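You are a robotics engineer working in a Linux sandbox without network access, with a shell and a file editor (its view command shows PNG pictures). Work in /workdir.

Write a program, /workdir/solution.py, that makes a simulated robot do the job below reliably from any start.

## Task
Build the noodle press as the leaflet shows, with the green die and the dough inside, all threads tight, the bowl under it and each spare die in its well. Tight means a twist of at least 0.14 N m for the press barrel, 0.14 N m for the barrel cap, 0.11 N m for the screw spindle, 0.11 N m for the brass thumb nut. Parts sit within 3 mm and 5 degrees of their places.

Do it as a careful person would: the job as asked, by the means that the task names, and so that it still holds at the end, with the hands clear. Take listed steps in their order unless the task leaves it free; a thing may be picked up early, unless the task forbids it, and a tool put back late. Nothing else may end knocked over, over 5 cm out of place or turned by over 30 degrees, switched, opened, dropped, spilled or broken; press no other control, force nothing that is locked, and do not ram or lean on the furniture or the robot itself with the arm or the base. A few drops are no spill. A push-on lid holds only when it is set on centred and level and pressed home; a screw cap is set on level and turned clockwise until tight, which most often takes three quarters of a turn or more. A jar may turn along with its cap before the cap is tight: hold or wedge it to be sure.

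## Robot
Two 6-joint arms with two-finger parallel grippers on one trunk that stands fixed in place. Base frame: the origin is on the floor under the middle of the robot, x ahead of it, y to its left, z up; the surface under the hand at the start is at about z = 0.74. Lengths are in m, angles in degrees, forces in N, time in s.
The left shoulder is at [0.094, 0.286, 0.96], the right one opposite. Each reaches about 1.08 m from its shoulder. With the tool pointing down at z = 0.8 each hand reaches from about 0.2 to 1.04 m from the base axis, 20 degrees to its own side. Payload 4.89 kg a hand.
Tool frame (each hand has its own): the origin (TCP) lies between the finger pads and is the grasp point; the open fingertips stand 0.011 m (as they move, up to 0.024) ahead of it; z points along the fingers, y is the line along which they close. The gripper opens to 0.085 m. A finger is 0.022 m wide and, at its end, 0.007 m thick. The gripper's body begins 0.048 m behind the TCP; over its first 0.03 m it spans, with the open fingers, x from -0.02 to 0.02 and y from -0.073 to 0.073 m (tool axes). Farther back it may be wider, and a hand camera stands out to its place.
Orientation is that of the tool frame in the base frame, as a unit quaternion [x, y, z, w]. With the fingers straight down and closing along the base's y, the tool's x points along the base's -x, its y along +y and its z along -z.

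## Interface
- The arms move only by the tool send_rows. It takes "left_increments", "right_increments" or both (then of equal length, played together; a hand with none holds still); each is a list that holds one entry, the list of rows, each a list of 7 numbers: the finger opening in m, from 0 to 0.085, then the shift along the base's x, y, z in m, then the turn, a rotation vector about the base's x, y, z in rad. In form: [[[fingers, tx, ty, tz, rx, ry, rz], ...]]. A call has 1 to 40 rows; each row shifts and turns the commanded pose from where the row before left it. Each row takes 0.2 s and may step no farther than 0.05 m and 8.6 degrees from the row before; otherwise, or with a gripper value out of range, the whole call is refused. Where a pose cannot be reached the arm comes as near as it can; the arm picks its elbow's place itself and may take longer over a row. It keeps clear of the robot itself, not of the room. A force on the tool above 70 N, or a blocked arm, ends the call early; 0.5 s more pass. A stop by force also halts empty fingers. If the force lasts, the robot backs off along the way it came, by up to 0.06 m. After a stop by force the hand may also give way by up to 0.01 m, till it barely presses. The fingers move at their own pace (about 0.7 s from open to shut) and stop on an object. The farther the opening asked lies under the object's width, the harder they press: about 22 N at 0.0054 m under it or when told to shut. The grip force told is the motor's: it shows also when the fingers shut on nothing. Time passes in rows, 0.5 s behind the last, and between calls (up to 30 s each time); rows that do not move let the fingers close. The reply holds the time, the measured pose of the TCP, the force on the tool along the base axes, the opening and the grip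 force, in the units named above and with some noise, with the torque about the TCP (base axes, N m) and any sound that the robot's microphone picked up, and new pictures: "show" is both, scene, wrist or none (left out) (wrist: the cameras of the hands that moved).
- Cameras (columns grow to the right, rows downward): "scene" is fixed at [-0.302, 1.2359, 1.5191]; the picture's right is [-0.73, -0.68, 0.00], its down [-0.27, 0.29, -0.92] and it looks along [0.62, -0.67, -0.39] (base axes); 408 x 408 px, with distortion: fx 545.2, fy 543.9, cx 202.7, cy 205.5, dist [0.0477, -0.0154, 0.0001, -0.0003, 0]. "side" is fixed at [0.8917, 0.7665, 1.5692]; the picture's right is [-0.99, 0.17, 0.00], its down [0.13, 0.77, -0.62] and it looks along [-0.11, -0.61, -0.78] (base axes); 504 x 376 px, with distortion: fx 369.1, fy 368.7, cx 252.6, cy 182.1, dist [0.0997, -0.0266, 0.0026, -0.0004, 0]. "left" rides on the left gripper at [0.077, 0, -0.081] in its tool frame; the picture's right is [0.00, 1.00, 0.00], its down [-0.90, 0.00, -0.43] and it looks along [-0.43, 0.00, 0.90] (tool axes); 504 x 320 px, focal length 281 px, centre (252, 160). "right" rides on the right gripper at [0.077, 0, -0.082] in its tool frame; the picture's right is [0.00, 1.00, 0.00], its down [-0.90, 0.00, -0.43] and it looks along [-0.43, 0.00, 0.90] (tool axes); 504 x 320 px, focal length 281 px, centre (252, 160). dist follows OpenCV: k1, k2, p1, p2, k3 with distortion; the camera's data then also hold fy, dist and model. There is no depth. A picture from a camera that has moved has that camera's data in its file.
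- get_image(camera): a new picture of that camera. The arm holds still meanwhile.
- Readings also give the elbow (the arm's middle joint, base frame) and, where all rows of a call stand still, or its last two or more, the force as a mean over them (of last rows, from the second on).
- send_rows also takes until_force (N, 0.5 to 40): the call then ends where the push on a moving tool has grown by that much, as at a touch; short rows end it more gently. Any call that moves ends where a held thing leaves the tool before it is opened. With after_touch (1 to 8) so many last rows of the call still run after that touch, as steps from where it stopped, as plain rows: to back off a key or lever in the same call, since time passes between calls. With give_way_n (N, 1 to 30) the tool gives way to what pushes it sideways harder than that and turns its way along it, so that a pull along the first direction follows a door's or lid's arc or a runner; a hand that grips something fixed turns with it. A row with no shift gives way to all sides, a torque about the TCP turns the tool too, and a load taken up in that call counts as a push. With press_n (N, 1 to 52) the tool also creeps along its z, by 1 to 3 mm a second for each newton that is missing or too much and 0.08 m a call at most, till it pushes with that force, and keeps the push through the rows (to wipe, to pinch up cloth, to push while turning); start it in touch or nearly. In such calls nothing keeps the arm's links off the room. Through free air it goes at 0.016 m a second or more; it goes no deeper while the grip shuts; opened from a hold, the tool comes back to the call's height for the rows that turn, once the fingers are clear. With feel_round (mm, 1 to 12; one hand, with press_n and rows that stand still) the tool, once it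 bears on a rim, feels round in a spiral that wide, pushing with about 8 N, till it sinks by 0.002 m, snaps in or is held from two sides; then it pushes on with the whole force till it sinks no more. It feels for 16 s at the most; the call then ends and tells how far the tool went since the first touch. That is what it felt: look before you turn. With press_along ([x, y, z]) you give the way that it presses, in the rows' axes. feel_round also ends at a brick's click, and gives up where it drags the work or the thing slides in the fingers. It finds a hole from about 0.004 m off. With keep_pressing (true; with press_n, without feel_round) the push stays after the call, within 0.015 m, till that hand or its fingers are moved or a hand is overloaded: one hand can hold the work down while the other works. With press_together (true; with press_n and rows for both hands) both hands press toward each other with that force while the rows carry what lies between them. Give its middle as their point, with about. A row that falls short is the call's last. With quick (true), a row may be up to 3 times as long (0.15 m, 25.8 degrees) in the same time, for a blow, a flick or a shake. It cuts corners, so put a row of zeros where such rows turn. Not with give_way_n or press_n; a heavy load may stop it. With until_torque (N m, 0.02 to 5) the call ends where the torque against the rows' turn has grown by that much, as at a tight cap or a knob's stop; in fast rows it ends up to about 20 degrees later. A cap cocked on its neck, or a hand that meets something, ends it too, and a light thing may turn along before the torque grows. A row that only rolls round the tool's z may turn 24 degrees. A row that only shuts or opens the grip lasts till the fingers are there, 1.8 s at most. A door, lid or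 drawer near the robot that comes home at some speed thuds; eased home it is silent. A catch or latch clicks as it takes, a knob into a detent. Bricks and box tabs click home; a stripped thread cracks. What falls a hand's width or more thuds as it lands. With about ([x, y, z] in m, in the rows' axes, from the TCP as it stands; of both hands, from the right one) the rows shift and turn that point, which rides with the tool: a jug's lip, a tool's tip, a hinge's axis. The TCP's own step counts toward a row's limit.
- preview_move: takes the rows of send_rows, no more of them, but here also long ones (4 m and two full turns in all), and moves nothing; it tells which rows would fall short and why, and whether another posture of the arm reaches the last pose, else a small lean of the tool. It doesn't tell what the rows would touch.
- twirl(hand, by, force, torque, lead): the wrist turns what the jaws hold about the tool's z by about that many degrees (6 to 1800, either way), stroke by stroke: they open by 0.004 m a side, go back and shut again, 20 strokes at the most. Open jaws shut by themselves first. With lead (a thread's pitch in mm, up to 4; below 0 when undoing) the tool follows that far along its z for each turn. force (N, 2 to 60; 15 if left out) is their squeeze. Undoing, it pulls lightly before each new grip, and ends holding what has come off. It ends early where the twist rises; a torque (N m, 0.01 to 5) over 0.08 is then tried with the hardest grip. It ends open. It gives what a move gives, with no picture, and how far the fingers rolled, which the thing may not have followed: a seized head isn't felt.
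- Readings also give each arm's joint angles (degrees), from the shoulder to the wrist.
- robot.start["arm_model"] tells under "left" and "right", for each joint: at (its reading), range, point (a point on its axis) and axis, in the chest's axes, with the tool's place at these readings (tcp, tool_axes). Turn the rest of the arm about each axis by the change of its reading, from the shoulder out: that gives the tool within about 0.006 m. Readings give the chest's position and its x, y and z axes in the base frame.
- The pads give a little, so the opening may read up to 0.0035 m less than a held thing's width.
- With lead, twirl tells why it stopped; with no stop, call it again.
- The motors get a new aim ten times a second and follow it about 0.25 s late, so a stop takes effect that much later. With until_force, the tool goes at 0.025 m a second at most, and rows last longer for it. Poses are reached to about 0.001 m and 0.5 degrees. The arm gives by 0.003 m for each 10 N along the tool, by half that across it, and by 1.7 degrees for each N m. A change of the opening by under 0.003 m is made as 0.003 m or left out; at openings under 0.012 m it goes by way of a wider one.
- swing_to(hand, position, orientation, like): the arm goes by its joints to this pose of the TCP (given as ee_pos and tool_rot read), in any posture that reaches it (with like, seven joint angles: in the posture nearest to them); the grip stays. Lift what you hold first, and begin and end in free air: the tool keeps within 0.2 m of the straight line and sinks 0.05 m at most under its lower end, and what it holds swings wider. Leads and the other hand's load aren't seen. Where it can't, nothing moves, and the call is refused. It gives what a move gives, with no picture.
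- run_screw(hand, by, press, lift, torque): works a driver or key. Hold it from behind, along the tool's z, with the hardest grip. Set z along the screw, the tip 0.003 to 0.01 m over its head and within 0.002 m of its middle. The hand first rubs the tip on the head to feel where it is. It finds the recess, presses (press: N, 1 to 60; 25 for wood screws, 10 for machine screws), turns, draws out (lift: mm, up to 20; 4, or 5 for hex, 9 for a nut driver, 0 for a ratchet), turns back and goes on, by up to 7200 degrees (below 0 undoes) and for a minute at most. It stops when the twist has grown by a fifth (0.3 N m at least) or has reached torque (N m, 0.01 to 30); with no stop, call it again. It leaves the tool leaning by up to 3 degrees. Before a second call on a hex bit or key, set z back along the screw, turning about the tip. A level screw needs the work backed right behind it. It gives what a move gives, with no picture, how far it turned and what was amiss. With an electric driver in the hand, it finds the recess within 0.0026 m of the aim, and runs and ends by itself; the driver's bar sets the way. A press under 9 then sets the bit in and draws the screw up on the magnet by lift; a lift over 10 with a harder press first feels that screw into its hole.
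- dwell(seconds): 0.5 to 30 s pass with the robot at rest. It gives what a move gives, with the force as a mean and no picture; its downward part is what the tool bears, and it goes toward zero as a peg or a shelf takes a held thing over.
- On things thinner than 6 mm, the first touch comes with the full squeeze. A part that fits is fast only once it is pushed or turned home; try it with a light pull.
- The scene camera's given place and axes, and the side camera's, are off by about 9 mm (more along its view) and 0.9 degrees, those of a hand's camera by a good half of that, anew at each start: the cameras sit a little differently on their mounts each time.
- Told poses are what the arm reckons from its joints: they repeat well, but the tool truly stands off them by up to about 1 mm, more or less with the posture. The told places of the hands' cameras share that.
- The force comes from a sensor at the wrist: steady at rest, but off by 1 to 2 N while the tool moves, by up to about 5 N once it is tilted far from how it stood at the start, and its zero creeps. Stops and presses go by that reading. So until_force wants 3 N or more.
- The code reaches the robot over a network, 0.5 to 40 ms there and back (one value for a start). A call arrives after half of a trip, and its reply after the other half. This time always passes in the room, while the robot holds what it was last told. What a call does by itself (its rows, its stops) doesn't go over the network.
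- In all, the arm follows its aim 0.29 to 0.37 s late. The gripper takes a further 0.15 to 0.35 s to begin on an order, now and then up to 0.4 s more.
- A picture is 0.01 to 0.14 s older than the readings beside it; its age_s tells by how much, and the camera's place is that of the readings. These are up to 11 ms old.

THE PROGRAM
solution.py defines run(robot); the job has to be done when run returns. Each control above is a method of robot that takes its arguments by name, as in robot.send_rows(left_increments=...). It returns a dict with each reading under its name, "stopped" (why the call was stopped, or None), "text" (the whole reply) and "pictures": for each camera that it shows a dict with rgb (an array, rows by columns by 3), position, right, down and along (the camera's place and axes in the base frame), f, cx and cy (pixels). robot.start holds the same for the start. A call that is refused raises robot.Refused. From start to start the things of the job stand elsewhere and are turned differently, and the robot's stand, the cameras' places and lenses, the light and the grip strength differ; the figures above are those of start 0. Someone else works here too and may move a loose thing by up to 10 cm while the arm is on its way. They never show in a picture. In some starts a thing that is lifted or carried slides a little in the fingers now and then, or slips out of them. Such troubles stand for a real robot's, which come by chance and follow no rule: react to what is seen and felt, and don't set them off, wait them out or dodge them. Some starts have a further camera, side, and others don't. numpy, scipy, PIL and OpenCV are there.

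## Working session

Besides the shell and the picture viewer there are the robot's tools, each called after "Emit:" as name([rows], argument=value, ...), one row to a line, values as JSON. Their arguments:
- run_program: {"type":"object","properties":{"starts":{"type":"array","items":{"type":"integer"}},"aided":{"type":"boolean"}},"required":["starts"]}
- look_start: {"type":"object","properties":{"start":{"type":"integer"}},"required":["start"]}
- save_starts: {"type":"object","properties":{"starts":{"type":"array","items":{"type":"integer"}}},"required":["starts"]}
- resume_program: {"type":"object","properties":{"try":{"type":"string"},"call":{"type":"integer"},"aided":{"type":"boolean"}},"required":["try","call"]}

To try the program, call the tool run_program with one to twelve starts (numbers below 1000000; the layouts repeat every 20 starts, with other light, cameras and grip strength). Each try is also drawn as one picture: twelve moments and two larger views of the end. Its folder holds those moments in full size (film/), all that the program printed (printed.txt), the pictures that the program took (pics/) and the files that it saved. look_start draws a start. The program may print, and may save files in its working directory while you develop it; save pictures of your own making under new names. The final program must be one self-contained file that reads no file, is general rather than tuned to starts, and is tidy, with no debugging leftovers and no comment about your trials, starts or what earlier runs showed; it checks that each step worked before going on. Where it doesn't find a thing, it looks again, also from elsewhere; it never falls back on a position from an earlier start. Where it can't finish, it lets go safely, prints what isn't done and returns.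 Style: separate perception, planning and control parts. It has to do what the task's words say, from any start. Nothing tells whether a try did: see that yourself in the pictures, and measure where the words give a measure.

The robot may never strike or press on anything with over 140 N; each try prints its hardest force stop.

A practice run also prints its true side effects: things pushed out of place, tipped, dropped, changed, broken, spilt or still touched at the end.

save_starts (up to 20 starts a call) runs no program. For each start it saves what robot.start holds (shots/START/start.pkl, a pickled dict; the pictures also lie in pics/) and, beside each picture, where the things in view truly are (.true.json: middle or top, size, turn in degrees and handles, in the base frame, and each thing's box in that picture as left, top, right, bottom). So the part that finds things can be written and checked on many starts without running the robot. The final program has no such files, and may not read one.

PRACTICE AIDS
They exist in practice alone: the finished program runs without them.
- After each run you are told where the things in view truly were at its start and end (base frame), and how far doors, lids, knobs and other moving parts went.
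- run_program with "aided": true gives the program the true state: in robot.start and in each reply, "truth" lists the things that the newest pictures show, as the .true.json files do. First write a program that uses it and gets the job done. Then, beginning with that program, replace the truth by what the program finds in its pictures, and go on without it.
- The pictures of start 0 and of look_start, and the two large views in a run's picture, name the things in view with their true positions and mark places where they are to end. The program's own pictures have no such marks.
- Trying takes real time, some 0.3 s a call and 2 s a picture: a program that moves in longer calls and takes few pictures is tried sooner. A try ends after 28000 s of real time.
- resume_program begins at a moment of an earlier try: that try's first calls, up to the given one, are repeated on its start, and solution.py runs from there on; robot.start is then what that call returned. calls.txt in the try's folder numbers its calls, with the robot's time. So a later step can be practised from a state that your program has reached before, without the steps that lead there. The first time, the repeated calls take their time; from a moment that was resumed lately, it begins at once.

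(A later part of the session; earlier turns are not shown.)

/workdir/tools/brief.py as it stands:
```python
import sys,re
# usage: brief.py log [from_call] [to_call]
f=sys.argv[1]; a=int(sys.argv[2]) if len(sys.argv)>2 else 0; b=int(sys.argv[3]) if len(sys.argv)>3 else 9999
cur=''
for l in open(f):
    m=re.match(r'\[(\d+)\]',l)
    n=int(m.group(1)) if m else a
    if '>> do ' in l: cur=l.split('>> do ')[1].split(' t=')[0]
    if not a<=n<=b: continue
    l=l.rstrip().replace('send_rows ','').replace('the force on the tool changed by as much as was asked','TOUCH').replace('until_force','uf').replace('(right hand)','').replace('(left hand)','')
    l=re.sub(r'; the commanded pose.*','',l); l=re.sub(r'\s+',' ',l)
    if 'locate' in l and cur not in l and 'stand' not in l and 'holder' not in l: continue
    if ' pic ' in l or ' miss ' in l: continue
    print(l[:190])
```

```bash
cd /workdir; cat src/75_lookout.py
```

```text
# ----------------------------------------------------------------------------
# Control: moving the cameras and keeping the scene up to date
# ----------------------------------------------------------------------------
class Lookout:
    FOUND = 0.40            # the score from which a search has found a thing
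    FOUND_AGAIN = 0.20      # the same for one that it finds just where it was known to be
    CONFIRMED = 0.50        # the support from which a part is where it was expected
    STAND_CONFIRMED = 0.44  # the same for the stand, on which parts cast shadows
    SEEN_HOME = 0.42        # the same for a part in its place, which the press half hides
    UNMOVED = 0.40          # the same for a thing that is only seen in passing
    SURVEY = [(0.42, 0.12, None), (0.42, 0.44, None), (0.68, 0.44, None), (0.68, 0.13, None),
              (0.90, 0.12, 160), (0.90, 0.42, 160)]
    SURVEY_VARIATIONS = [(0.0, 0.41), (0.05, 0.41), (-0.03, 0.35), (0.09, 0.35), (0.02, 0.30)]     # offset, height
    ROUND_THE_STAND = [(135, -20, -0.05, 0.05), (135, 0, 0, 0), (45, 0, 0, 0), (0, 20, -0.08, 0.02),
                       (-45, 0, 0, 0), (-90, 0, -0.07, 0.06), (-135, 0, 0, 0)]

    def __init__(self, arms, scene):
        self.arms, self.scene = arms, scene
        self.variations = itertools.cycle(self.SURVEY_VARIATIONS)

    def views_from(self, arm, choices):
        """One picture from each list of tool poses, taken at the first pose that the arm can get to."""
        self.arms.use(arm.space)
        views = []
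        for tools in choices:
            tool = next(filter(arm.can_stand_at, tools), None)
            if tool is not None:
                arm.travel(tool)
                views.append(arm.picture(past_load=True))
        return views

    def picture(self, arm):
        if arm.load:
            self.scene.put(arm.load.thing, arm.pose @ arm.load.in_hand)
        return arm.picture()

    def survey(self):
        """Pictures of the whole table from above, each arm taking its own half, from other places each time."""
        (offset, height), views = next(self.variations), []
        for arm in self.arms.in_turn():
            choices, space = [], arm.space
            for x, y, back in self.SURVEY:
                eye = np.array([x - offset, (y - offset) * space.sign, self.scene.table + height])
                axes = (tool_axes(space.kinematics.outward(eye - [0.1, 0, 0]) + back * space.sign, -22) if back
                        else tool_axes(0, -15))
                choices.append([pose(eye + rise * UP - axes @ CAMERA_AT, axes)
                                for rise in np.arange(0, 0.48 - height, 0.03)])
            views += self.views_from(arm, choices)
        return views

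    def begin(self):
        """Finds the stand and the leaflet, calibrates both cameras on the stand, then finds the loose things."""
        scene, views = self.scene, []
        for arm in self.arms.both:
            arm.set_jaws(FULLY_OPEN)
        self.arms.use(self.arms.both[0].space)
        for _ in range(3):
            views += self.survey()
            for arm in self.arms.both:
                arm.camera.learn_wood([view for view in views if view.camera is arm.camera])
            scene.top = table_top(views, scene.table)
            if self.spot(views, STAND):
                break
        else:
            raise Mishap('the stand is nowhere to be seen')
        self.spot(views, LEAFLET)
        for arm in self.arms.in_turn():
            self.calibrate(arm)
        if LEAFLET in scene.places:
            scene.put(LEAFLET, locate(views, LEAFLET, scene.places[LEAFLET], scene, Leeway(0.012, 2.0)).place)
        for thing in LOOSE_THINGS:
            if not self.spot(views, thing, ('lying' if thing in LIE_AT_FIRST else 'upright',)):
                scene.lost[thing] = []

    def calibrate(self, arm):
        kinematics = arm.space.kinematics
        for _ in range(4):
            over = self.scene.on_stand((-20, 0), 160)[:3, 3]
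            spoke = (over - kinematics.base) * [1, 1, 0]
            over -= unit(spoke) * max(0.0, np.linalg.norm(spoke) - 0.85)
            views = self.views_from(arm, [[pose(over + out * unit(spoke) + rise * UP,
                                                tool_axes(kinematics.outward(over) + yaw * arm.space.sign, lean))]
                                          for yaw, lean, out, rise in self.ROUND_THE_STAND])
            place, supports = calibrate(arm.camera, views, self.scene)
            if len(supports) >= 4 and min(supports) > 0.55:
                self.scene.put(STAND, place)
                arm.camera.calibrated = True
                return
            arm.camera.mount = np.eye(4)
            self.scene.lose(STAND)
            self.find(STAND)
        raise Mishap(f'the {arm.side} camera could not be calibrated')

    def spot(self, views, thing, postures=None):
        """Searches the pictures for a thing on the table. Returns whether it was found."""
        if thing is LEAFLET:
            return self.enter(views, thing, find_leaflet(views, self.scene))
        return self.enter(views, thing, max(search(views, thing, self.scene, postures or thing.postures)))

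    def enter(self, views, thing, find):
        """Enters a find in the scene, if it is good enough. Returns whether it was."""
        known = self.scene.places.get(thing)
        unmoved = known is not None and find.place is not None and separation(known, find.place) < 3 * MM
        if find.score < (self.FOUND_AGAIN if unmoved else self.FOUND):
            return False
        on_table = raised(find.place, self.scene.table - find.place[2, 3])
        self.scene.put(thing, on_table if thing is STAND else find.place)
        if thing is SPINDLE and not is_tilted(find.place):
            self.scene.put(HOLDER, locate(views, HOLDER, on_table, self.scene, Leeway(1 * MM, 45)).place)
        return True

    def singles_out(self, views, thing, least, tried):
        """Looks closely at the untried places that the pictures suggest for a part, until it is found at one."""
        scene = self.scene
        if not thing.width or self.arms.out.load:
            return self.spot(views, thing)
        finds = [find for ground in (None, STAND) for find in search(views, thing, scene, thing.postures, ground)]
        for find in sorted(finds, reverse=True):
            if find.score > least and len(tried) < 8 and all(level_distance(find.place, old) > 0.015 for old in tried):
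                tried.append(find.place)
                if self.finds_about(find.place, thing, views):
                    return True
        return False

    def finds_about(self, guess, thing, views=()):
        """Looks closely from three sides whether a lost part is about this place, in any attitude."""
        scene = self.scene
        middle, scene.places[thing] = thing.middle(guess), guess
        close = self.views_of(middle, 0.14 + 2.2 * thing.shape.radius, 30, (0, 120, -120))
        far, _ = best_views(views, [view.free for view in views], thing, scene.places.pop(thing), 1)
        return self.enter(far + close, thing, examine(far + close, thing, scene, middle))

    def face(self, point, distance, slant, yaw):
        """Brings a camera to look at a point. Returns its arm, or None where neither can."""
        for arm in self.arms.in_turn():
            tool = next(filter(arm.can_stand_at, arm.space.vantages(point, distance, slant, yaw)), None)
            if tool is not None:
                self.arms.use(arm.space).travel(tool)
                return arm
        return None

    def views_of(self, point, distance, slant, yaws):
        return [arm.picture(past_load=True) for yaw in yaws if (arm := self.face(point, distance, slant, yaw))]

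    def find(self, thing):
        """Looks for a lost thing: on the press if it was there, where else it has been, and then everywhere."""
        scene, points, views, tried = self.scene, self.scene.lost[thing], [], []
        step = next((step for step in STEPS if step.thing not in scene.mounted), STEPS[-1])
        due = step.thing is thing
        was_there = due and any(level_distance(pose(point), step.place(scene)) < 0.02 for point in points)
        if was_there and self.finds_on_press(step):
            return True
        for yaw, point in itertools.product((0, 120), points):
            views += self.views_of(np.array([*point[:2], scene.table]), 0.36, 0, [yaw])
            if views and self.singles_out(views, thing, 0.25, tried):
                return True
        for _ in range(2):
            views += self.survey()
            for other in [other for other in scene.lost if other is not thing]:
                self.spot(views, other)
            if self.singles_out(views, thing, 0.1, tried):
                return True
        return (due and self.finds_on_press(step)) or self.spot(views, thing)

    def finds_on_press(self, step):
        """Looks whether a lost part is caught askew on its way in, is in its place, or is just short of it."""
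        scene, points = self.scene, self.scene.lost[step.thing]
        if self.finds_about(scene.places[STAND] @ step.spot(step.touch), step.thing):
            return True
        scene.put(step.thing, step.place(scene))
        if self.sees_home(step) or step.thing not in scene.lost:
            return True
        scene.lost[step.thing] = points
        return False

    def find_lost(self, *needed):
        """Finds all that has gone astray. A thing that is not needed is given up after one search."""
        for thing in set(needed) - set(self.scene.places):
            self.scene.lost.setdefault(thing, [])
        while self.scene.lost:
            thing = STAND if STAND in self.scene.lost else next(iter(self.scene.lost))
            if not self.find(thing):
                if thing is STAND or thing in needed:
                    self.scene.lose(STAND)      # it may have moved, with the thing on it
                    raise Mishap(f'the {thing.name} is nowhere to be seen')
                del self.scene.lost[thing]

    def look(self, arm, target=None, doubtful=None):
        """Takes a picture, measures the target in it, and notes which of the things in view have gone."""
        scene, view = self.scene, self.picture(arm)
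        for thing, place in list(scene.places.items()):
            if thing in (*scene.mounted, *scene.lost, doubtful, arm.load and arm.load.thing):
                continue
            if thing is target or self.in_plain_view(view, thing, place):
                sighting = locate([view], thing, place, scene, resting_leeway(thing, place, 6 * MM))
                needed = self.STAND_CONFIRMED if thing is STAND else self.CONFIRMED
                if sighting.support < (needed if thing is target else self.UNMOVED):
                    scene.lose(thing)
                elif thing is target and sighting.seen > 0.13:
                    scene.put(thing, sighting.place)
        return view

    def in_plain_view(self, view, thing, place):
        ray = thing.middle(place) - view.eye
        return (np.linalg.norm(ray) < 0.4 and angle_between(ray, -UP) < 55
                and Outline(view, thing, place, self.scene).seen > (0.45 if thing is STAND else 0.7))

    def sees_home(self, step):
        """Measures from up to three sides whether a part is in its place. If not, notes where it is instead."""
        scene, thing = self.scene, step.thing
        best = Sighting(None, 0.0, 0.0)
        for yaw in (None, 0, 120, -120):
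            arm = self.arms.out if yaw is None else self.face(*step.vantage(scene), yaw)
            view = arm and self.look(arm, STAND, thing)
            if STAND in scene.lost:
                self.find_lost()
            elif view:
                home = step.place(scene)
                sighting = locate([view], thing, home, scene, step.leeway)
                if colour_fill(view, thing, sighting.place, scene) < step.fill:     # an empty place has edges, too
                    continue
                if sighting.support > self.SEEN_HOME and sighting.seen > 0.2 and step.accepts(home, sighting.place):
                    scene.put(thing, pose(home[:3, 3], sighting.place[:3, :3]))
                    return True
                best = max(best, sighting, key=lambda s: s.support * min(s.seen, 0.4))
        if best.support > self.CONFIRMED:
            scene.put(thing, best.place)
        else:
            scene.lose(thing)
        return False
```

```bash
cd /workdir; python3 tools/brief.py runs/056_start264/log.txt 490 560 | cut -c1-170
```

```text
[490] right {} 2 [ 473.3 -119.7 312.1] F [-0.2 -0.8 -0.7] open 26.8 31.1
[492] right {} 12 [ 473.9 -400. 311.6] F [-0.5 0.2 -0.7] open 26.8 30.9
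[493] right {'uf': 8.0} 2 [ 473. -440.6 311.7] F [-0.4 -0.6 0.1] open 26.8 30.6
[494] right {} 2 [ 473. -440.5 311.8] F [-0.8 -0.7 -0.2] open 26.8 30.5
[496] right {} 10 [ 694.6 -439.1 311.4] F [-0.5 -0.7 -0.1] open 26.8 30.7
[497] right {'uf': 8.0} 2 [ 733.1 -440.3 311.9] F [-0.9 -0.5 -0.8] open 26.8 30.6
[498] right {} 2 [ 733.2 -440.3 312. ] F [-0.9 -0.5 -0.8] open 26.8 30.9
[500] right {} 12 [ 733.6 -169.3 311.8] F [-0.6 -0.9 -0.1] open 26.8 30.6
[501] right {'uf': 8.0} 2 [ 733.5 -129.9 312.2] F [-0.6 -1.1 -0.6] open 26.8 31.5
[502] right {} 2 [ 733.5 -129.7 312. ] F [-1. -1.3 -0.4] open 26.8 30.3
[504] right {} 24 [ 856.6 -141.3 306.1] F [-0.3 0.8 -0.8] open 26.8 30.6
[505] right {'uf': 8.0} 2 [ 865.6 -142.2 306.5] F [-0.3 1.1 -0.5] open 26.8 30.8
[506] right {} 2 [ 865.5 -142.3 306.4] F [-0.1 0.9 -0.8] open 26.8 31.2
[508] right {} 11 [ 860.6 -387.7 305.9] F [-0.1 0.7 -1.1] open 26.8 30.9
[509] right {'uf': 8.0} 2 [ 859.8 -426.8 306.5] F [-0.1 1.2 -0.9] open 26.8 30.5
[510] right {} 2 [ 859.8 -426.8 306.5] F [-0.3 1. -0.8] open 26.8 31.2
[512] right {} 26 [ 379.5 -542.3 299.8] F [ 0.1 0.1 -0.5] open 26.8 30.4
[513] right {'uf': 8.0} 2 [ 349.6 -550. 300.4] F [ 0.2 -0.2 -0.7] open 26.8 31.1
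[514] right {} 2 [ 349.4 -551.1 300. ] F [ 0. -0.1 0. ] open 26.8 31.0
[515] left {} 13 [472.9 120.3 311.6] F [-0.2 -0.3 1. ] open 25.2 0.0
[517] left {} 11 [473.9 440. 312.1] F [ 0. -0.6 1.1] open 25.2 0.1
[519] left {} 9 [733.7 439.8 311.9] F [-0.5 -0.2 1. ] open 25.2 0.1
[521] left {} 10 [732.9 129.5 311.7] F [ 0.3 -0.1 1. ] open 25.2 0.0
[523] left {} 26 [865.6 143.2 306.5] F [ 1.3 0.2 -0.1] open 25.2 0.0
[525] left {} 10 [859.6 426.4 305.6] F [ 1.3 0.3 -0.3] open 25.2 0.1
[526] search spindle holder score 0.60 [ 585.7 -289.3 739.9]
[527] left {} 28 [350.1 549.9 300.1] F [ 0.5 -0.3 0.5] open 25.2 0.0
[528] right {} 19 [ 599.9 -288.7 143.7] F [-0.7 -0.8 0.3] open 26.8 30.9
[529] right {'uf': 8.0} 2 [ 599.7 -289.7 111.5] F [-0.5 -1.1 0.2] open 26.8 31.1
[530] right {} 2 [ 599.8 -289.7 111.6] F [-0.4 -1.2 0. ] open 26.8 31.3
[531] locate spindle holder sup 0.00 seen 0.00 moved [0. 0. 0.] 0.0° err[ 0.7 0.7 -0.1] tilt 0/0
[531] imprint 2 L0 0.48
[531] PRINT Trouble: the spindle could not be lined up
[531] >> recover t=1156
[531] >> find spindle holder t=1156
[532] right {} 10 [ 613.6 -289.1 236.8] F [-0.9 -0.8 -0.1] open 26.8 30.6
[533] right {'uf': 8.0} 2 [ 620. -289.9 253.4] F [-0.7 -0.8 -0.3] open 26.8 30.4
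[534] right {} 2 [ 620.1 -289.9 253.2] F [-1. -0.9 -0.3] open 26.8 30.9
[535] search spindle holder score 0.00
[536] right {} 22 [ 572.3 -261.7 254.2] F [ 0.1 -1.1 -0.9] open 26.8 30.4
[537] right {'uf': 8.0} 2 [ 568.9 -258.7 253.6] F [-0.3 -0.7 -0.8] open 26.8 31.3
[538] right {} 2 [ 568.9 -259. 253.1] F [-0.3 -0.6 -0.8] open 26.8 31.0
[539] search spindle holder score 0.08 [ 544.4 -298.1 740. ] err[-40.6 -8.1 0. ] tilt 0/0
[540] right {} 21 [433.7 -84.1 308. ] F [-0.6 -1.2 -0.2] open 26.8 30.2
[541] right {'uf': 8.0} 2 [423. -69.7 311.6] F [-0.4 -0.7 -0.6] open 26.8 31.1
[542] right {} 2 [423. -69.7 311.6] F [-0.4 -0.7 -0.8] open 26.8 30.8
[544] right {} 12 [ 423.7 -350.3 312.3] F [-0.5 0. -0.6] open 26.8 30.9
[545] right {'uf': 8.0} 2 [ 423.6 -389.7 311.2] F [-0.8 -0.4 -0.5] open 26.8 30.6
[546] right {} 2 [ 423.6 -389.6 311.2] F [-0.6 -0.5 -0.4] open 26.8 31.0
[548] right {} 10 [ 644.3 -390.4 312.3] F [-0.7 0. -0.3] open 26.8 30.9
[549] right {'uf': 8.0} 2 [ 683.5 -389.9 311.4] F [-1. -0.8 -0.1] open 26.8 31.3
[550] right {} 2 [ 683.5 -390. 311.3] F [-0.7 -0.6 0. ] open 26.8 31.4
[552] right {} 12 [ 683. -118.1 311.8] F [-0.3 -1. -0.3] open 26.8 30.3
[553] right {'uf': 8.0} 2 [683.6 -79.8 312.1] F [-0.6 -0.9 -0.3] open 26.8 30.8
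[554] right {} 2 [683.8 -80. 312.2] F [-0.7 -0.7 -0.3] open 26.8 31.5
[556] right {} 24 [808.4 -93.8 306. ] F [-0.6 1.2 -0.5] open 26.8 30.5
[557] right {'uf': 8.0} 2 [817.1 -94.5 306.2] F [-0.1 0.7 -0.3] open 26.8 30.8
[558] right {} 2 [817.2 -94.5 306.4] F [-0.3 1. -0.7] open 26.8 30.4
[560] right {} 11 [ 811.5 -340.4 306.4] F [ 0.1 1.1 -0.9] open 26.8 30.9
```

```bash
cd /workdir; cat src/55_room.py; cat tools/plan.py
```

```text
# ----------------------------------------------------------------------------
# Planning: the room round a hand, and routes through it
# ----------------------------------------------------------------------------
FAR = 0.05
HAND_BOXES = [((-20, -73, -78), (20, 73, -56)), ((-38, -38, -140), (38, 38, -80)),
              ((30, -19, -118), (99, 19, -84)), ((-58, -22, -123), (-33, 22, -82))]
ARM_RADIUS = 0.06


@lru_cache(maxsize=None)
def hand_surface(opening):
    """Points on the hand, in the tool frame, and the extra room that each of them needs."""
    groups = []
    for index, (depth, outline) in enumerate(finger_pieces(opening)):
        spacing, extra = (4.0, 0.0) if index < 2 else (10.0, 2.0)
        corners = np.array(outline)
        border = np.vstack([np.linspace(a, b, int(np.linalg.norm(b - a) / spacing) + 1, endpoint=False)
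                            for a, b in zip(corners, np.roll(corners, 1, axis=0))])
        points = [(x, side * y, z) for x in steps(depth, 1.9 * spacing) for y, z in border for side in (-1, 1)]
        groups.append((np.array(points), extra))
    for low, high in HAND_BOXES:
        points = lattice(*(np.linspace(a, b, int((b - a) / 18) + 2) for a, b in zip(low, high)))
        groups.append((points[(np.isclose(points, low) | np.isclose(points, high)).any(axis=1)], 4.0))
    return (np.vstack([points for points, _ in groups]) * MM,
            np.concatenate([np.full(len(points), extra) for points, extra in groups]) * MM)


@dataclass
class Load:
    """A thing between the fingers."""
    thing: Thing
    in_hand: np.ndarray     # its pose in the tool frame
    origin: np.ndarray      # its pose before it was taken
    imprint: Imprint
    slid: bool = False
    refusals: int = 0       # how often putting it down has failed

    def surface(self):
        points = self.thing.shape.corners
        return apply(self.in_hand, points[::len(points) // 150 + 1])

    def hulls(self):
        """Convex pieces, in the tool frame, that cover the thing even if it has slid a little."""
        hulls = [apply(self.in_hand, hull) for hull in self.thing.shape.hulls]
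        return [np.vstack([hull, hull + [0, 0, 0.012]]) for hull in hulls]


def posture_of(tool, kinematics):
    """A tool pose as position, swing of the fingers from straight down, and yaw within the wrist's range."""
    swing = unit(np.cross(-UP, tool[:3, 2])) * np.radians(angle_between(-UP, tool[:3, 2]))
    yaw, outward = bearing(-Rotation.from_rotvec(-swing).apply(tool[:3, 0])), kinematics.outward(tool[:3, 3])
    return np.r_[tool[:3, 3], swing, outward + wrap(yaw - outward)]


def sweep(first, last, stride):
    """Tool poses from one posture to another, at most stride and 8 degrees apart, easing in and out."""
    change = last - first
    strides = max(np.linalg.norm(change[:3]) / stride, (np.degrees(np.linalg.norm(change[3:6])) + abs(change[6])) / 8)
    speeds = np.ones(int(strides) + 3 if strides > 0.3 else 1)
    speeds[[0, -1]] = 0.5
    postures = first + np.outer(np.cumsum(speeds) / speeds.sum(), change)
    return [pose(p[:3], Rotation.from_rotvec(p[3:6]).as_matrix() @ tool_axes(p[6])) for p in postures]


class Workspace:
    """Tells how near one arm comes to the things of the scene, and finds it a clear way."""
    CEILING = 0.40
    BACKS = (0.0, 0.04, 0.09)

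    def __init__(self, side, kinematics, scene):
        self.side, self.kinematics, self.scene = side, kinematics, scene
        self.sign = 1 if side == 'left' else -1

    def distances(self, points, without=()):
        """How far the points are from the table and the things, counted up to FAR beyond an arm's radius."""
        distances = np.minimum(points[..., 2] - self.scene.table, FAR + ARM_RADIUS)
        low, high = points.reshape(-1, 3).min(axis=0), points.reshape(-1, 3).max(axis=0)
        for thing, place in self.scene.places.items():
            middle, reach = thing.middle(place), thing.shape.radius + FAR + ARM_RADIUS
            if thing not in without and np.linalg.norm(np.clip(middle, low, high) - middle) < reach:
                near = np.linalg.norm(points - middle, axis=-1) < thing.shape.radius + distances
                distances[near] = np.minimum(distances[near], thing.shape.distance(apply(inverse(place), points[near])))
        return distances

    def reached(self, tools):
        return self.kinematics.solve(tools)[0] & (self.sign * tools[:, 1, 3] > -0.3)

    def gaps(self, tools, opening, without=(), load=None):
        """For each tool pose, the free room at points all over the hand, the arm and the load."""
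        points, extra = hand_surface(round(opening, 3))
        if load:
            carried = load.surface()
            points, extra = np.vstack([points, carried]), np.r_[extra, np.zeros(len(carried))]
            without = (*without, load.thing)
        joints = self.kinematics.solve(tools)[2]
        limbs = np.concatenate([joints[:, :-1] + f * np.diff(joints, axis=1) for f in np.linspace(0.2, 1, 5)], axis=1)
        cloud = np.concatenate([points @ tools[:, :3, :3].transpose(0, 2, 1) + tools[:, None, :3, 3], limbs], axis=1)
        return np.minimum(self.distances(cloud, without) - np.r_[extra, np.full(limbs.shape[1], ARM_RADIUS)], FAR)

    def room(self, tools, opening, without=(), load=None):
        """The least gap over some tool poses; negative where one of them is out of reach."""
        tools = np.array(tools)
        return float(self.gaps(tools, opening, without, load).min()) if self.reached(tools).all() else -1.0

    def line(self, start, goal, stride):
        return sweep(posture_of(start, self.kinematics), posture_of(goal, self.kinematics), stride)

    def lifted(self, tool, height):
        """The pose at that height over this one, drawn toward the shoulder as far as the reach demands."""
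        inward = unit((self.kinematics.base - tool[:3, 3]) * [1, 1, 0])
        poses = np.array([shifted(tool, max(height - tool[2, 3], 0) * UP + pull * inward)
                          for pull in np.arange(0, 0.2, 0.015)])
        return poses[self.reached(poses).argmax()]

    def cruising_height(self, start, goal, load):
        """The TCP's height at which the hand passes over all that stands near its way, but for the leaflet."""
        way = np.linspace(start[:2, 3], goal[:2, 3], 12)
        tops = [apply(place, thing.shape.corners)[:, 2].max() for thing, place in self.scene.places.items()
                if thing is not LEAFLET and not (load and thing is load.thing)
                and np.linalg.norm(way - thing.middle(place)[:2], axis=1).min() < thing.shape.radius + 0.15]
        hanging = [0.025] + [-(load.surface() @ tool[2, :3]).min() for tool in (start, goal) if load]
        return max([self.scene.table + 0.04, *tops]) + 0.025 + max(hanging)

    def route(self, start, goal, opening, load=None):
        """Tool poses that lead up, across and down to the goal clear of everything, or None."""
        lowest = min(start[2, 3], goal[2, 3])
        cruise = max(self.cruising_height(start, goal, load), lowest)
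        heights = [cruise, *np.arange(cruise + 0.03, self.scene.table + self.CEILING, 0.03),
                   *np.arange(cruise - 0.02, lowest - 0.02, -0.02)]
        for backs, margin, height in itertools.product((self.BACKS[:1], self.BACKS), (0.022, 0.012, 0.004), heights):
            up = self.ascent(start, height, backs, opening, load, margin)
            down = up and self.ascent(goal, height, backs, opening, load, margin)
            if down and self.passable(up[-1], down[-1], opening, load, margin):
                corners = up + down[::-1]
                return [tool for a, b in zip(corners, corners[1:]) if not np.allclose(a, b)
                        for tool in self.line(a, b, 0.03 if load else 0.045)]
        return None

    def ascent(self, tool, height, backs, opening, load, margin):
        """The corners of a clear way up to a height, which first backs off along the fingers if need be; or None."""
        needed = min(float(self.gaps(tool[None], opening, load=load).min()) - 2 * MM, margin)
        for away in (backed(tool, distance) for distance in backs):
            corners = [tool, away, self.lifted(away, height)]
            if all(self.passable(a, b, opening, load, needed) for a, b in zip(corners, corners[1:])):
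                return corners
        return None

    def passable(self, start, goal, opening, load, needed):
        """Whether the straight way is clear and, once the arm is well within its range, stays there."""
        if np.allclose(start, goal):
            return True
        tools = np.array([start, *self.line(start, goal, 0.012)])
        reached, rolls = self.reached(tools), self.kinematics.solve(tools)[1]
        return ((reached[:-1] <= reached[1:]).all() and np.abs(np.diff(rolls)).max() < 40
                and self.gaps(tools[1:], opening, load=load).min() >= needed)

    def hover(self, tool, opening):
        """The pose on the fingers' line of approach from which the camera has a good view of their goal."""
        poses = [backed(tool, distance) for distance in np.arange(0.02, 0.061, 0.005)]
        clear = list(itertools.takewhile(lambda p: self.room([p], opening) > 1.5 * MM, poses))
        return (clear or poses[:1])[-1]

    def can_leave(self, tool, opening, thing, place):
        """Whether the open hand gets from this pose, past a thing at that place, up into free air."""
        if not is_tilted(tool):
            return True
        space = Workspace(self.side, self.kinematics, self.scene.supposing(thing, place))
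        hover = space.hover(tool, opening)
        return space.ascent(hover, hover[2, 3] + 0.1, self.BACKS, opening, None, 4 * MM) is not None

    def vantages(self, point, distance, slant, yaw):
        """Tool poses from which the camera looks down at a point, beginning at that distance, slant and yaw."""
        for farther, more in itertools.product((1, 1.4, 1.9), (0, 12, 25, -12, 38)):
            for turned in (0, 45, -45, 90, -90, 135, -135):
                axes = tool_axes(self.kinematics.outward(point) + wrap(yaw + turned), slant + more - 25.5)
                yield pose(point - axes @ (CAMERA_AT + farther * distance * CAMERA_ALONG), axes)


exec(open('/workdir/tools/layouts.py').read())
def chain(P,scene,thing,berths):
    out=[]
    for _ in range(6):
        leg=P.next_leg(thing,berths); who=thing
        if leg is None:
            c=P.clearing(thing,berths)
            leg=c and c[1] and P.next_leg(*c)
            if not leg: out.append('NOWAY'); return out
            who=c[0]; out.append(f'CLEAR {who.name}')
        t=leg.pick.tool(scene.places[who]); out.append(f'{leg.pick.space.side[0]}{angle_between(t[:3,2],-UP):.0f}')
        sp=leg.pick.space; g=leg.pick.grip; park=pose([.35,.55*sp.sign,1.04],tool_axes(0)); way=leg.berth.poses(scene)
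        if sp.route(park,sp.hover(t,g.ajar),g.ajar) is None: out.append('NOROUTE-IN')
        ld=Load(who,inverse(g.tool),scene.places[who],None); st=P.stance(sp,who,g,way)
        if sp.route(raised(t,.02),st.tool(way[0]),g.width,ld) is None: out.append('NOROUTE-CARRY')
        scene.places[who]=way[-1]
        if sp.route(sp.hover(st.tool(way[-1]),g.ajar),park,g.ajar) is None: out.append('NOROUTE-OUT')
        if leg.berth in berths: return out
    return out+['LONG']
if __name__=='__main__':
  for i in map(int,sys.argv[1:]):
    scene,T=layout(i); scene.top=np.zeros(MAP_SIZE[::-1],np.uint8); paint(scene.top,(np.array([[.3,-.6],[.3,.6],[1.1,.6],[1.1,-.6]])-MAP_CORNER)/MAP_CELL)
    P=Planner(scene,[Workspace(s,KIN[s],scene) for s in KIN]); res=[]; t0=time.time()
    for step in STEPS:
        if step.thing not in scene.places: res.append('?'); continue
        b=P.nearer_stand()
        if b: res.append(f'DRAG{(b.way[-1]-scene.places[STAND])[:2,3]*1e3}'); scene.put(STAND,b.way[-1])
        r=chain(P,scene,step.thing,step.berths)
        if step.thing is BOWL:
            r.append(f"y{(inverse(step.place(scene))@scene.places[BOWL])[1,3]*1e3:.0f}"); p=P.bowl_push(P.spaces); r.append('push' if p else 'NOPUSH')
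        res.append(step.thing.name[:3]+':'+','.join(r)); scene.places[step.thing]=step.place(scene); scene.mounted.append(step.thing)
    print(i,' '.join(res),f'{time.time()-t0:.0f}s',flush=True)
```

```bash
cd /workdir; grep -n -E "locate spindle|search spindle|examine|PRINT|>> (do|take|put_down|find|hover_over)|imprint" runs/056_start264/log.txt | awk -F'[][]' '$2>=300 && $2<=640' | cut -d: -f2- | cut -c1-150
```

```text
[318]    search spindle holder score 0.63 [ 585.4 -289.4  740.2] 
[323]    locate spindle holder sup 0.00 seen 0.00 moved [ 0.3 -0.5 -0. ] 0.0° err[0.8 0.1 0.2] tilt 0/0
[323]    imprint 0 L0 0.55
[323] >> find spindle holder t=768
[327]    search spindle holder score 0.00 
[331]    search spindle holder score 0.00 
[370]    search spindle holder score 0.58 [ 586.  -290.   739.9] 
[375]    locate spindle holder sup 0.00 seen 0.00 moved [0. 0. 0.] 0.0° err[ 1.   0.  -0.1] tilt 0/0
[375]    imprint 1 L0 0.53
[375] >> find spindle holder t=867
[379]    search spindle holder score 0.00 
[383]    search spindle holder score 0.09 [ 544.3 -299.2  740. ] err[-40.7  -9.2  -0. ] tilt 0/0
[422]    search spindle holder score 0.55 [ 584.8 -289.3  740. ] 
[427]    locate spindle holder sup 0.00 seen 0.00 moved [0. 0. 0.] 0.0° err[-0.2  0.7  0. ] tilt 0/0
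[427]    imprint 1 L0 0.51
[427] >> find spindle holder t=960
[431]    search spindle holder score 0.06 [ 544.7 -297.7  740. ] err[-40.3  -7.7   0. ] tilt 0/0
[435]    search spindle holder score 0.07 [ 544.4 -297.6  740. ] err[-40.6  -7.6   0. ] tilt 0/0
[474]    search spindle holder score 0.75 [ 585.6 -289.2  739.7] 
[479]    locate spindle holder sup 0.00 seen 0.00 moved [ 0.2 -0.  -0. ] 0.0° err[ 0.8  0.8 -0.3] tilt 0/0
[479]    imprint 1 L0 0.49
[479] >> find spindle holder t=1053
[483]    search spindle holder score 0.00 
[487]    search spindle holder score 0.06 [ 544.  -293.8  740. ] err[-41.   -3.8   0. ] tilt 0/0
[526]    search spindle holder score 0.60 [ 585.7 -289.3  739.9] 
[531]    locate spindle holder sup 0.00 seen 0.00 moved [0. 0. 0.] 0.0° err[ 0.7  0.7 -0.1] tilt 0/0
[531]    imprint 2 L0 0.48
[531] PRINT Trouble: the spindle could not be lined up
[531] >> find spindle holder t=1156
[535]    search spindle holder score 0.00 
[539]    search spindle holder score 0.08 [ 544.4 -298.1  740. ] err[-40.6  -8.1   0. ] tilt 0/0
[578]    search spindle holder score 0.56 [ 585.5 -289.2  740.1] 
[579] >> put_down  t=1252
[579] >> hover_over  t=1252
[583]    imprint 2 L0 0.48
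[587] >> do spindle t=1267
[589]    locate spindle sup 0.76 seen 1.00 moved [-0.6  1.8 -0. ] 0.5° err[-1.   0.9 -0.1] tilt 82/82
[589] >> take spindle  t=1277
[594] >> put_down  t=1283
[594] >> hover_over  t=1283
[598]    locate spindle holder sup 0.80 seen 0.97 moved [-0.7 -0.6  0. ] 0.0° err[-0.2  0.2  0.1] tilt 0/0
[598]    imprint 0 L0 0.34
[606]    locate spindle sup 0.70 seen 0.79 moved [0.7 0.5 0. ] 0.0° err[0.3 0.4 0.1] tilt 0/0
[606]    locate spindle holder sup 0.91 seen 0.72 moved [ 0.4 -0.2  0. ] 0.1° err[0.2 0.  0.1] tilt 0/0
[606] >> take spindle  t=1303
[611] >> hover_over  t=1308
[615]    imprint 0 L0 0.48
[625]    locate spindle sup 0.70 seen 0.94 moved [-0.3 -0.1  0.9] 0.0° err[ 0.6 -0.4  0.9] tilt 0/0
[625] >> do wheel t=1394
[627] >> take wheel  t=1397
[632] >> hover_over  t=1404
[636]    imprint 0 L0 0.58
```

```bash
cd /workdir; cat src/30_view.py; sed -n 1,120p src/35_fit.py; cat tools/pics.py
```

```text
# ----------------------------------------------------------------------------
# Perception: pictures of the hands' cameras
# ----------------------------------------------------------------------------
# Hues are (log red/green, log green/blue), counted from the hue of the table top.
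HUES = {'wood': [(0.0, 0.0), (0.03, 0.08), (-0.03, -0.08), (0.07, 0.02)],
        'pale': [(-0.17, -0.32), (-0.11, -0.22), (-0.22, -0.45)],
        'brass': [(0.02, 0.28), (0.08, 0.5), (0.17, 0.7), (-0.08, 0.3)],
        'orange': [(0.35, 0.2), (0.45, 0.45), (0.6, 0.7)],
        'brown': [(0.2, -0.1), (0.25, 0.1), (0.14, -0.2)],
        'red': [(0.5, -0.25), (0.75, -0.25), (1.0, -0.2)],
        'green': [(-0.75, 0.1), (-0.5, 0.05)],
        'mint': [(-0.55, -0.15), (-0.42, -0.2)],
        'blue': [(-0.75, -0.92), (-0.5, -0.8)]}


def paint(mask, polygon):
    hull = cv2.convexHull(np.round(np.clip(polygon, -3000, 3000) * 4).astype(np.int32))
    cv2.fillConvexPoly(mask, hull, 1, shift=2)


def grown(mask, pixels):
    return cv2.dilate(mask, cv2.getStructuringElement(cv2.MORPH_ELLIPSE, (2 * pixels + 1,) * 2))


class Camera:
    """A hand's camera: how it really sits on its mount, and the hue in which it shows the table."""

    def __init__(self):
        self.mount = np.eye(4)
        self.calibrated = False
        self.wood = np.zeros(2)

    def learn_wood(self, views):
        hues = np.vstack([view.hues[::4, ::4][view.image[::4, ::4, 1] > 60] for view in views])
        self.wood = np.median(hues[(hues[:, 0] > 0.04) & (hues[:, 0] < 0.4) & (hues[:, 1] > 0.18)], axis=0)


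class View:
    """One picture, with the place of the camera that took it."""
    DIRECTIONS = 8

    def __init__(self, picture, camera, tool, hand):
        axes = np.column_stack([picture['right'], picture['down'], picture['along']])
        self.told = pose(picture['position'], Rotation.from_matrix(axes).as_matrix())
        self.focal, self.centre = picture['f'], np.array([picture['cx'], picture['cy']]) - 0.5
        self.image = cv2.GaussianBlur(picture['rgb'].astype(np.float32), (0, 0), 0.6)
        self.size = np.array(self.image.shape[1::-1])
        self.camera, self.tool = camera, tool
        self.hand = hand        # convex pieces, in the tool frame, of what blocks the view
        self.hand_masks = {}

    @property
    def pose(self):
        return self.told @ self.camera.mount

    @property
    def eye(self):
        return self.pose[:3, 3]

    def pixels(self, local):
        return local[..., :2] / np.maximum(local[..., 2:], 0.01) * self.focal + self.centre

    def project(self, points):
        return self.pixels(apply(inverse(self.pose), points))

    def normals(self, points, tangents):
        along = unit(self.project(points + 0.1 * MM * tangents) - self.project(points))
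        return along[:, ::-1] * [-1, 1]

    def silhouette(self, hulls, place):
        mask = np.zeros(self.image.shape[:2], np.uint8)
        for hull in hulls:
            local = apply(inverse(self.pose) @ place, hull)
            if (local[:, 2] > 0.01).sum() > 2:
                paint(mask, self.pixels(local))
        return mask

    @property
    def free(self):
        """The pixels that neither the hand nor the picture's border spoil."""
        margin = 3 if self.camera.calibrated else 16
        if margin not in self.hand_masks:
            mask = 1 - grown(self.silhouette(self.hand, self.tool), margin)
            mask[:2], mask[-2:], mask[:, :2], mask[:, -2:] = 0, 0, 0, 0
            self.hand_masks[margin] = mask
        return self.hand_masks[margin]

    def cells(self, pixels):
        column, row = np.moveaxis(np.clip(np.round(pixels), 0, self.size - 1).astype(int), -1, 0)
        return row, column

    def shows(self, points):
        return self.free[self.cells(self.project(points))] > 0

    @cached_property
    def steepness(self):
        """For every pixel, the cosine of the angle between its ray and straight down."""
        rays = (lattice(*map(np.arange, self.size[::-1]))[:, ::-1] - self.centre) / self.focal
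        downward = unit(np.c_[rays, np.ones(len(rays))]) @ self.told[:3, :3].T @ -UP
        return downward.reshape(self.size[::-1]).astype(np.float32)

    @cached_property
    def hues(self):
        logs = np.log(self.image + 6)
        return logs[..., :2] - logs[..., 1:]

    @cached_property
    def shares(self):
        """For each colour, how well every pixel fits it, from 0 to 255."""
        hues = self.hues - self.camera.wood.astype(np.float32)
        misfits = np.array([np.min([np.hypot(hues[..., 0] - u, 0.8 * (hues[..., 1] - v)) for u, v in samples], axis=0)
                            for samples in HUES.values()])
        odds = np.exp((misfits.min(axis=0) - misfits) / 0.025)
        shares = dict(zip(HUES, (255 * odds / odds.sum(axis=0)).astype(np.uint8)))
        brightness = self.image.sum(axis=2)
        darkness = 1 - brightness / (cv2.medianBlur((brightness / 3).astype(np.uint8), 31) * 3.0 + 1)
        shares['dark'] = (255 * np.clip((darkness - 0.35) / 0.2, 0, 1)).astype(np.uint8)
        return shares

    def share(self, colours):
        return sum(self.shares[colour] for colour in colours).astype(np.float32) / 255

    @cached_property
    def edge_maps(self):
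        """For each direction of an edge's normal, how clearly such an edge passes by every pixel."""
        dx, dy = (cv2.Sobel(self.image, cv2.CV_32F, *order, ksize=3) / 8 for order in ((1, 0), (0, 1)))
        angles = np.arange(self.DIRECTIONS) * np.pi / self.DIRECTIONS
        slopes = np.array([np.linalg.norm(dx * np.float32(np.cos(a)) + dy * np.float32(np.sin(a)), axis=2)
                           for a in angles])
        across = np.maximum(slopes - 1.2 * np.roll(slopes, self.DIRECTIONS // 2, axis=0), 0)
        return np.array([cv2.GaussianBlur(255 * layer / (layer + 8), (0, 0), 0.8) * self.free
                         for layer in across]).astype(np.uint8)


class Imprint:
    """The edges of a held thing as the hand's camera showed them when the fingers had shut on it."""
    REACH = 40

    def __init__(self, view, thing, place):
        self.rows, self.columns = np.nonzero(grown(view.silhouette(thing.shape.hulls, place), 2) & view.free)
        self.pattern = self.sample(view, 0)
        self.least_likeness = 0.28 if thing.soft else 0.1     # metal mirrors other things as it is turned

    def sample(self, view, shift):
        edges = view.edge_maps[:, np.clip(self.rows + shift, 0, view.size[1] - 1), self.columns].ravel()
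        return unit(edges - edges.mean())

    def slide(self, view):
        """By how many pixels the thing has slid since then, or None where the picture no longer shows it."""
        likeness = [self.pattern @ self.sample(view, shift) for shift in range(-self.REACH, self.REACH + 1)]
        return abs(int(np.argmax(likeness)) - self.REACH) if max(likeness) > self.least_likeness else None


# ----------------------------------------------------------------------------
# Perception: fitting a thing's edges to pictures
# ----------------------------------------------------------------------------
class Scene:
    """Where the things are known to be. Mounted parts ride with the stand."""

    def __init__(self, table):
        self.table = table
        self.top = None
        self.places = {}
        self.mounted = []
        self.lost = {}      # for each thing that has gone astray, the points at which to look first

    def put(self, thing, place):
        if thing is STAND and self.mounted:
            shift = place @ inverse(self.places[STAND])
            self.places.update({part: shift @ self.places[part] for part in self.mounted})
        self.places[thing] = place
        self.lost.pop(thing, None)

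    def lose(self, thing, *likely):
        self.lost[thing] = [*likely, thing.middle(self.places[thing])]
        if thing not in (STAND, LEAFLET):
            del self.places[thing]

    def doubt_stand(self):
        if STAND in self.places:
            self.lose(STAND)

    def supposing(self, thing, place):
        """The scene as it would stand with a thing at another place."""
        scene = Scene(self.table)
        scene.places = {**self.places, thing: place}
        return scene

    def on_stand(self, at, height):
        return self.places[STAND] @ pose(np.array([*at, height]) * MM)

    def ground_at(self, point):
        """The stand for a point over its board, None for one over the table."""
        x, y, _ = np.abs(apply(inverse(self.places[STAND]), point))
        return STAND if x < STAND.shape.corners[:, 0].max() and y < STAND.shape.corners[:, 1].max() else None

    def group(self, thing):
        """The shapes that move as one with a thing, each with its pose in the thing's frame."""
        riders = self.mounted if thing is STAND else []
        return [(thing.shape, np.eye(4))] + [(part.shape, inverse(self.places[STAND]) @ self.places[part])
                                             for part in riders]

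    def others(self, thing):
        apart = [thing, *self.lost] + (self.mounted if thing is STAND or STAND in self.lost else [])
        return [(other.shape, place) for other, place in self.places.items() if other not in apart]


@dataclass
class Leeway:
    """How far a thing may be from where it is expected: a shift along two axes and a turn about the third."""
    shift: float
    turn: float = 0.0
    axes: np.ndarray = None
    lift: float = 0.1 * MM
    tilt: float = 0.01

    def __post_init__(self):
        self.axes = np.eye(3) if self.axes is None else self.axes

    def stiffness(self):
        spread = [self.shift, self.shift, self.lift, *np.radians([self.tilt, self.tilt, self.turn + 0.01])]
        frame = np.kron(np.eye(2), self.axes)
        return frame @ np.diag(1 / np.square(spread)) @ frame.T


def resting_leeway(thing, place, shift):
    """The leeway of a thing that rests on a level surface."""
    return Leeway(shift, np.degrees(0.6 * shift / thing.shape.radius) if thing.period or is_tilted(place) else 0.0)


@dataclass
class Sighting:
    place: np.ndarray
    support: float      # the share of the edges in view that the pictures confirm
    seen: float         # the share of the edges that is in view, in the best picture


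class Outline:
    """The edges that one view would show of a thing that is at about this place."""

    def __init__(self, view, thing, place, scene):
        self.view, self.hub = view, thing.shape.middle
        group = scene.group(thing)
        screens = [(shape, place @ relative) for shape, relative in group] + scene.others(thing)
        columns, whole = [], 0.0
        for shape, relative in group:
            points, tangents, weights = shape.visible_edges(apply(inverse(place @ relative), view.eye))
            whole += weights.sum()
            points, tangents = apply(relative, points), tangents @ relative[:3, :3].T
            world = apply(place, points)
            seen = view.shows(world)
            for screen, at in screens:
                if screen is not shape and seen.any() and self.in_line(screen, at, thing, place):
                    seen[seen] = ~screen.hides(apply(inverse(at), world[seen]), apply(inverse(at), view.eye))
            columns.append((points[seen], tangents[seen], weights[seen]))
        self.points, self.tangents, self.weights = (np.concatenate(column) for column in zip(*columns))
        self.seen = self.weights.sum() / max(whole, 1e-6)

    def in_line(self, screen, at, thing, place):
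        first, second = apply(at, screen.middle) - self.view.eye, thing.middle(place) - self.view.eye
        widths = [screen.radius / np.linalg.norm(first), thing.shape.radius / np.linalg.norm(second)]
        return np.radians(angle_between(first, second)) < np.arcsin(np.minimum(widths, 1)).sum()

    def votes(self, place, shifts):
        """How well the picture's edges agree with the outline, for each shift of the place."""
        view, every = self.view, len(self.points) // 160 + 1
        points = apply(place, self.points[::every])
        normals = view.normals(points, self.tangents[::every] @ place[:3, :3].T)
        layers = np.round(np.arctan2(normals[:, 1], normals[:, 0]) / np.pi * view.DIRECTIONS).astype(np.int32)
        local = apply(inverse(view.pose), points).astype(np.float32)
        moves = (shifts @ view.pose[:3, :3]).astype(np.float32)
        scale = view.focal / np.maximum(local[:, 2] + moves[:, 2:], 0.01)
        columns, rows = (np.clip((local[:, k] + moves[:, k, None]) * scale + float(view.centre[k] + 0.5),
# usage: pics.py RUNDIR call call ... -> view/a.png (crops of the program's pictures at those calls)
import sys,glob,os,cv2,numpy as np
d=sys.argv[1]; calls=[int(l.split()[0]) for l in open(d+'/calls.txt') if 'get_image' in l]
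files=[f for f in sorted(glob.glob(d+'/pics/*.png'),key=lambda f:int(os.path.basename(f).split('_')[0])) if not os.path.basename(f).startswith('000')]
F=dict(zip(calls,files)); ims=[]
for c in map(int,sys.argv[2:]):
    im=cv2.imread(F[c]); cv2.putText(im,str(c),(4,16),0,.6,(0,0,255),2); ims.append(im)
while len(ims)%3: ims.append(np.zeros_like(ims[0]))
cv2.imwrite('/workdir/view/a.png',np.vstack([np.hstack(ims[i:i+3]) for i in range(0,len(ims),3)]))
```

```bash
cd /workdir; python3 tools/brief.py runs/056_start264/log.txt 0 700 | grep -n -E ">> (do spindle|take spindle|put_down|hover_over)|imprint|locate spindle" | head -24 | cut -c1-150; python3 tools/brief.py runs/056_start264/log.txt 258 275 | cut -c1-150;  python3 tools/pics.py runs/056_start264 323 598
```

```text
60:[65] >> hover_over t=143
65:[69] imprint 0 L0 0.87
83:[82] >> hover_over t=172
88:[86] imprint 0 L0 0.91
97:[92] locate spindle holder sup 0.97 seen 0.74 moved [-1.3 -0.7 0. ] 0.2° err[-0.2 0.2 -0.2] tilt 0/0
109:[101] >> hover_over t=201
114:[105] imprint 0 L0 0.90
134:[120] >> hover_over t=237
139:[124] imprint 0 L0 0.88
164:[144] >> hover_over t=283
169:[148] imprint 0 L0 0.82
187:[161] >> put_down t=345
188:[161] >> hover_over t=345
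192:[165] imprint 0 L0 0.43
205:[176] >> hover_over t=377
210:[180] imprint 0 L0 0.61
238:[204] >> hover_over t=475
243:[208] imprint None L0 0.28
246:[209] imprint None L0 0.28
270:[227] >> hover_over t=510
275:[231] imprint 0 L0 0.78
294:[245] >> hover_over t=542
299:[249] imprint 0 L0 0.54
312:[260] locate spindle holder sup 0.90 seen 0.75 moved [-0.5 0.4 -0. ] 0.1° err[ 0.6 1.4 -0.2] tilt 0/0
[258] twirl right {'hand': 'right', 'by': 1398, 'force': 20, 'lead': 3.0, 'torque': 0.26} 0 [ 751.6 -124.8 193.7] F [-0.7 -0.4 0.3] open 72.3 0.0 the 
[259] right {} 7 [ 751.6 -124.8 253.4] F [-0.6 -0.8 0.1] open 72.8 0.1
[259] >> sees_home cap t=654
[260] locate stand sup 0.73 seen 0.28 moved [ 0.2 0.3 -0. ] 0.2° err[1.3 0. 0. ] tilt 0/0
[260] locate spindle holder sup 0.90 seen 0.75 moved [-0.5 0.4 -0. ] 0.1° err[ 0.6 1.4 -0.2] tilt 0/0
[260] locate cap sup 0.80 seen 1.00 moved [ 0. -0.6 -0.2] 0.0° err[ 1.4 -0.9 -0.2] tilt 0/0
[260] >> do spindle t=655
[261] right {} 14 [ 716.4 -284.4 81. ] F [-0.2 -0.4 0.4] open 39.5 0.0
[262] locate spindle sup 0.66 seen 1.00 moved [ 0.7 -1.1 0. ] 0.2° err[ 1.9 -0.9 -0.2] tilt 82/82
[262] >> take spindle t=663
[263] right {} 6 [ 732.4 -290.3 55.7] F [-0.6 -0.6 0.4] open 39.5 0.1
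[264] right {'uf': 5.0} 10 [ 745.6 -293.8 29.3] F [-0.5 -0.4 0.5] open 39.5 0.0
[265] right {} 5 [ 745.7 -293.8 29.3] F [-0.6 -0.3 0.4] open 26.8 31.4
[267] right {'uf': 7.0} 7 [ 745.7 -294. 49.7] F [-0.2 -0.5 -1.5] open 26.8 30.8
[267] >> put_down t=669
[267] >> hover_over t=669
[268] right {} 34 [ 599.4 -288.9 145.4] F [-0.9 -1.4 -0.1] open 26.8 30.8
[269] right {'uf': 8.0} 2 [ 600.4 -288.9 111.7] F [-0.9 -1.4 0.2] open 26.8 30.8
[270] right {} 2 [ 600.5 -288.9 111.8] F [-1.1 -1.7 -0.2] open 26.8 31.1
[271] locate spindle holder sup 0.00 seen 0.00 moved [0. 0. 0.] 0.0° err[ 1.1 0.9 -0.2] tilt 0/0
[271] imprint 0 L0 0.56
[271] >> find spindle holder t=679
[272] right {} 10 [ 614.5 -289.7 236.5] F [-1.4 -1.5 -0.4] open 26.8 31.1
[273] right {'uf': 8.0} 2 [ 620.4 -289.2 254.3] F [-0.5 -2. -0.4] open 26.8 30.9
[274] right {} 2 [ 620.4 -289.1 254.2] F [-0.3 -1.7 -0.6] open 26.8 31.1
[275] search spindle holder score 0.00
```

View /workdir/view/a.png

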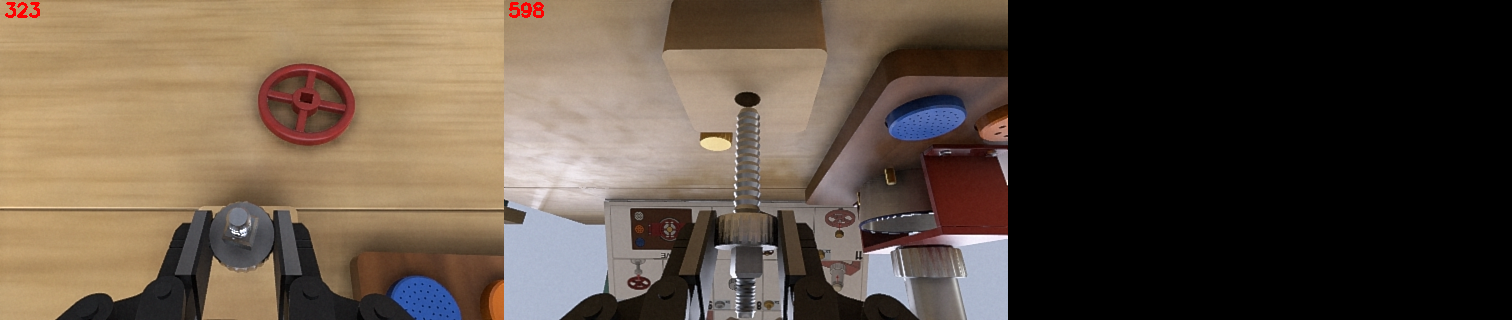

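```bash
cd /workdir; for f in runs/04[5-9]_*/log.txt runs/05*_start*/log.txt; do grep -B1 "imprint" $f | grep "locate spindle holder" | awk -v f=$(basename $(dirname $f)) '{printf "%s:%s/%s ", f, $6, $8}' | cut -c1-90; done | tr '\n' ' ' | sed 's/[0-9]*_start//g' | fold -w 200; echo; echo STAND; for f in runs/04[5-9]_*/log.txt runs/05*_start*/log.txt; do grep -B1 "imprint" $f | grep "locate stand" | awk '{print $7}'; done | sort -n | uniq -c | head -12
```

```text
212:0.90/0.88  213:0.95/0.25  214:0.93/0.25  216:0.69/0.97 216:0.73/0.90 216:0.77/0.83  217:0.81/0.97  215:0.86/0.23  218:0.76/0.90  219:0.85/0.97  220:0.91/0.20  221:0.93/0.30  222:0.95/0.20  223:0.8
7/0.90  224:0.87/0.28  225:0.90/0.24  226:0.79/0.92  227:0.87/1.00 227:0.93/1.00 227:0.94/1.00 227:0.72/0.8 229:0.77/0.80 229:0.88/0.25  228:0.96/0.25  230:0.71/0.92  231:0.82/0.97  232:0.88/0.90  233
:0.84/0.24 233:0.76/0.70 233:0.75/0.75  234:0.89/0.23  235:0.93/0.26  236:0.84/0.97  237:0.89/0.96  239:0.75/0.97 239:0.85/0.87 239:0.84/0.87  240:0.91/0.21  241:0.93/0.30 241:0.97/0.30 241:0.96/0.30 
 242:0.91/0.27  243:0.79/0.91  245:0.95/0.24  247:0.82/1.00 247:0.87/1.00 247:0.93/0.84 247:0.94/0.8 248:0.96/0.26  249:0.85/0.79  250:0.82/0.93  251:0.76/0.97  252:0.86/0.88  254:0.85/0.25  255:0.94/
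0.25 255:0.85/0.98 255:0.85/0.98  256:0.86/0.97  257:0.76/0.97  259:0.86/0.97  260:0.93/0.21  261:0.97/0.30 261:0.92/0.33  262:0.82/0.24  263:0.87/0.88  264:0.00/0.00 264:0.00/0.00 264:0.00/0.00 264:0
.00/0.0 265:0.92/0.25  266:0.79/0.88  267:0.86/0.88  268:0.87/0.25  
STAND
      6 0.03
      2 0.04
      1 0.07
      1 0.08
      2 0.10
      1 0.12
      1 0.13
      1 0.14
      3 0.16
      5 0.17
      4 0.18
      8 0.19
```

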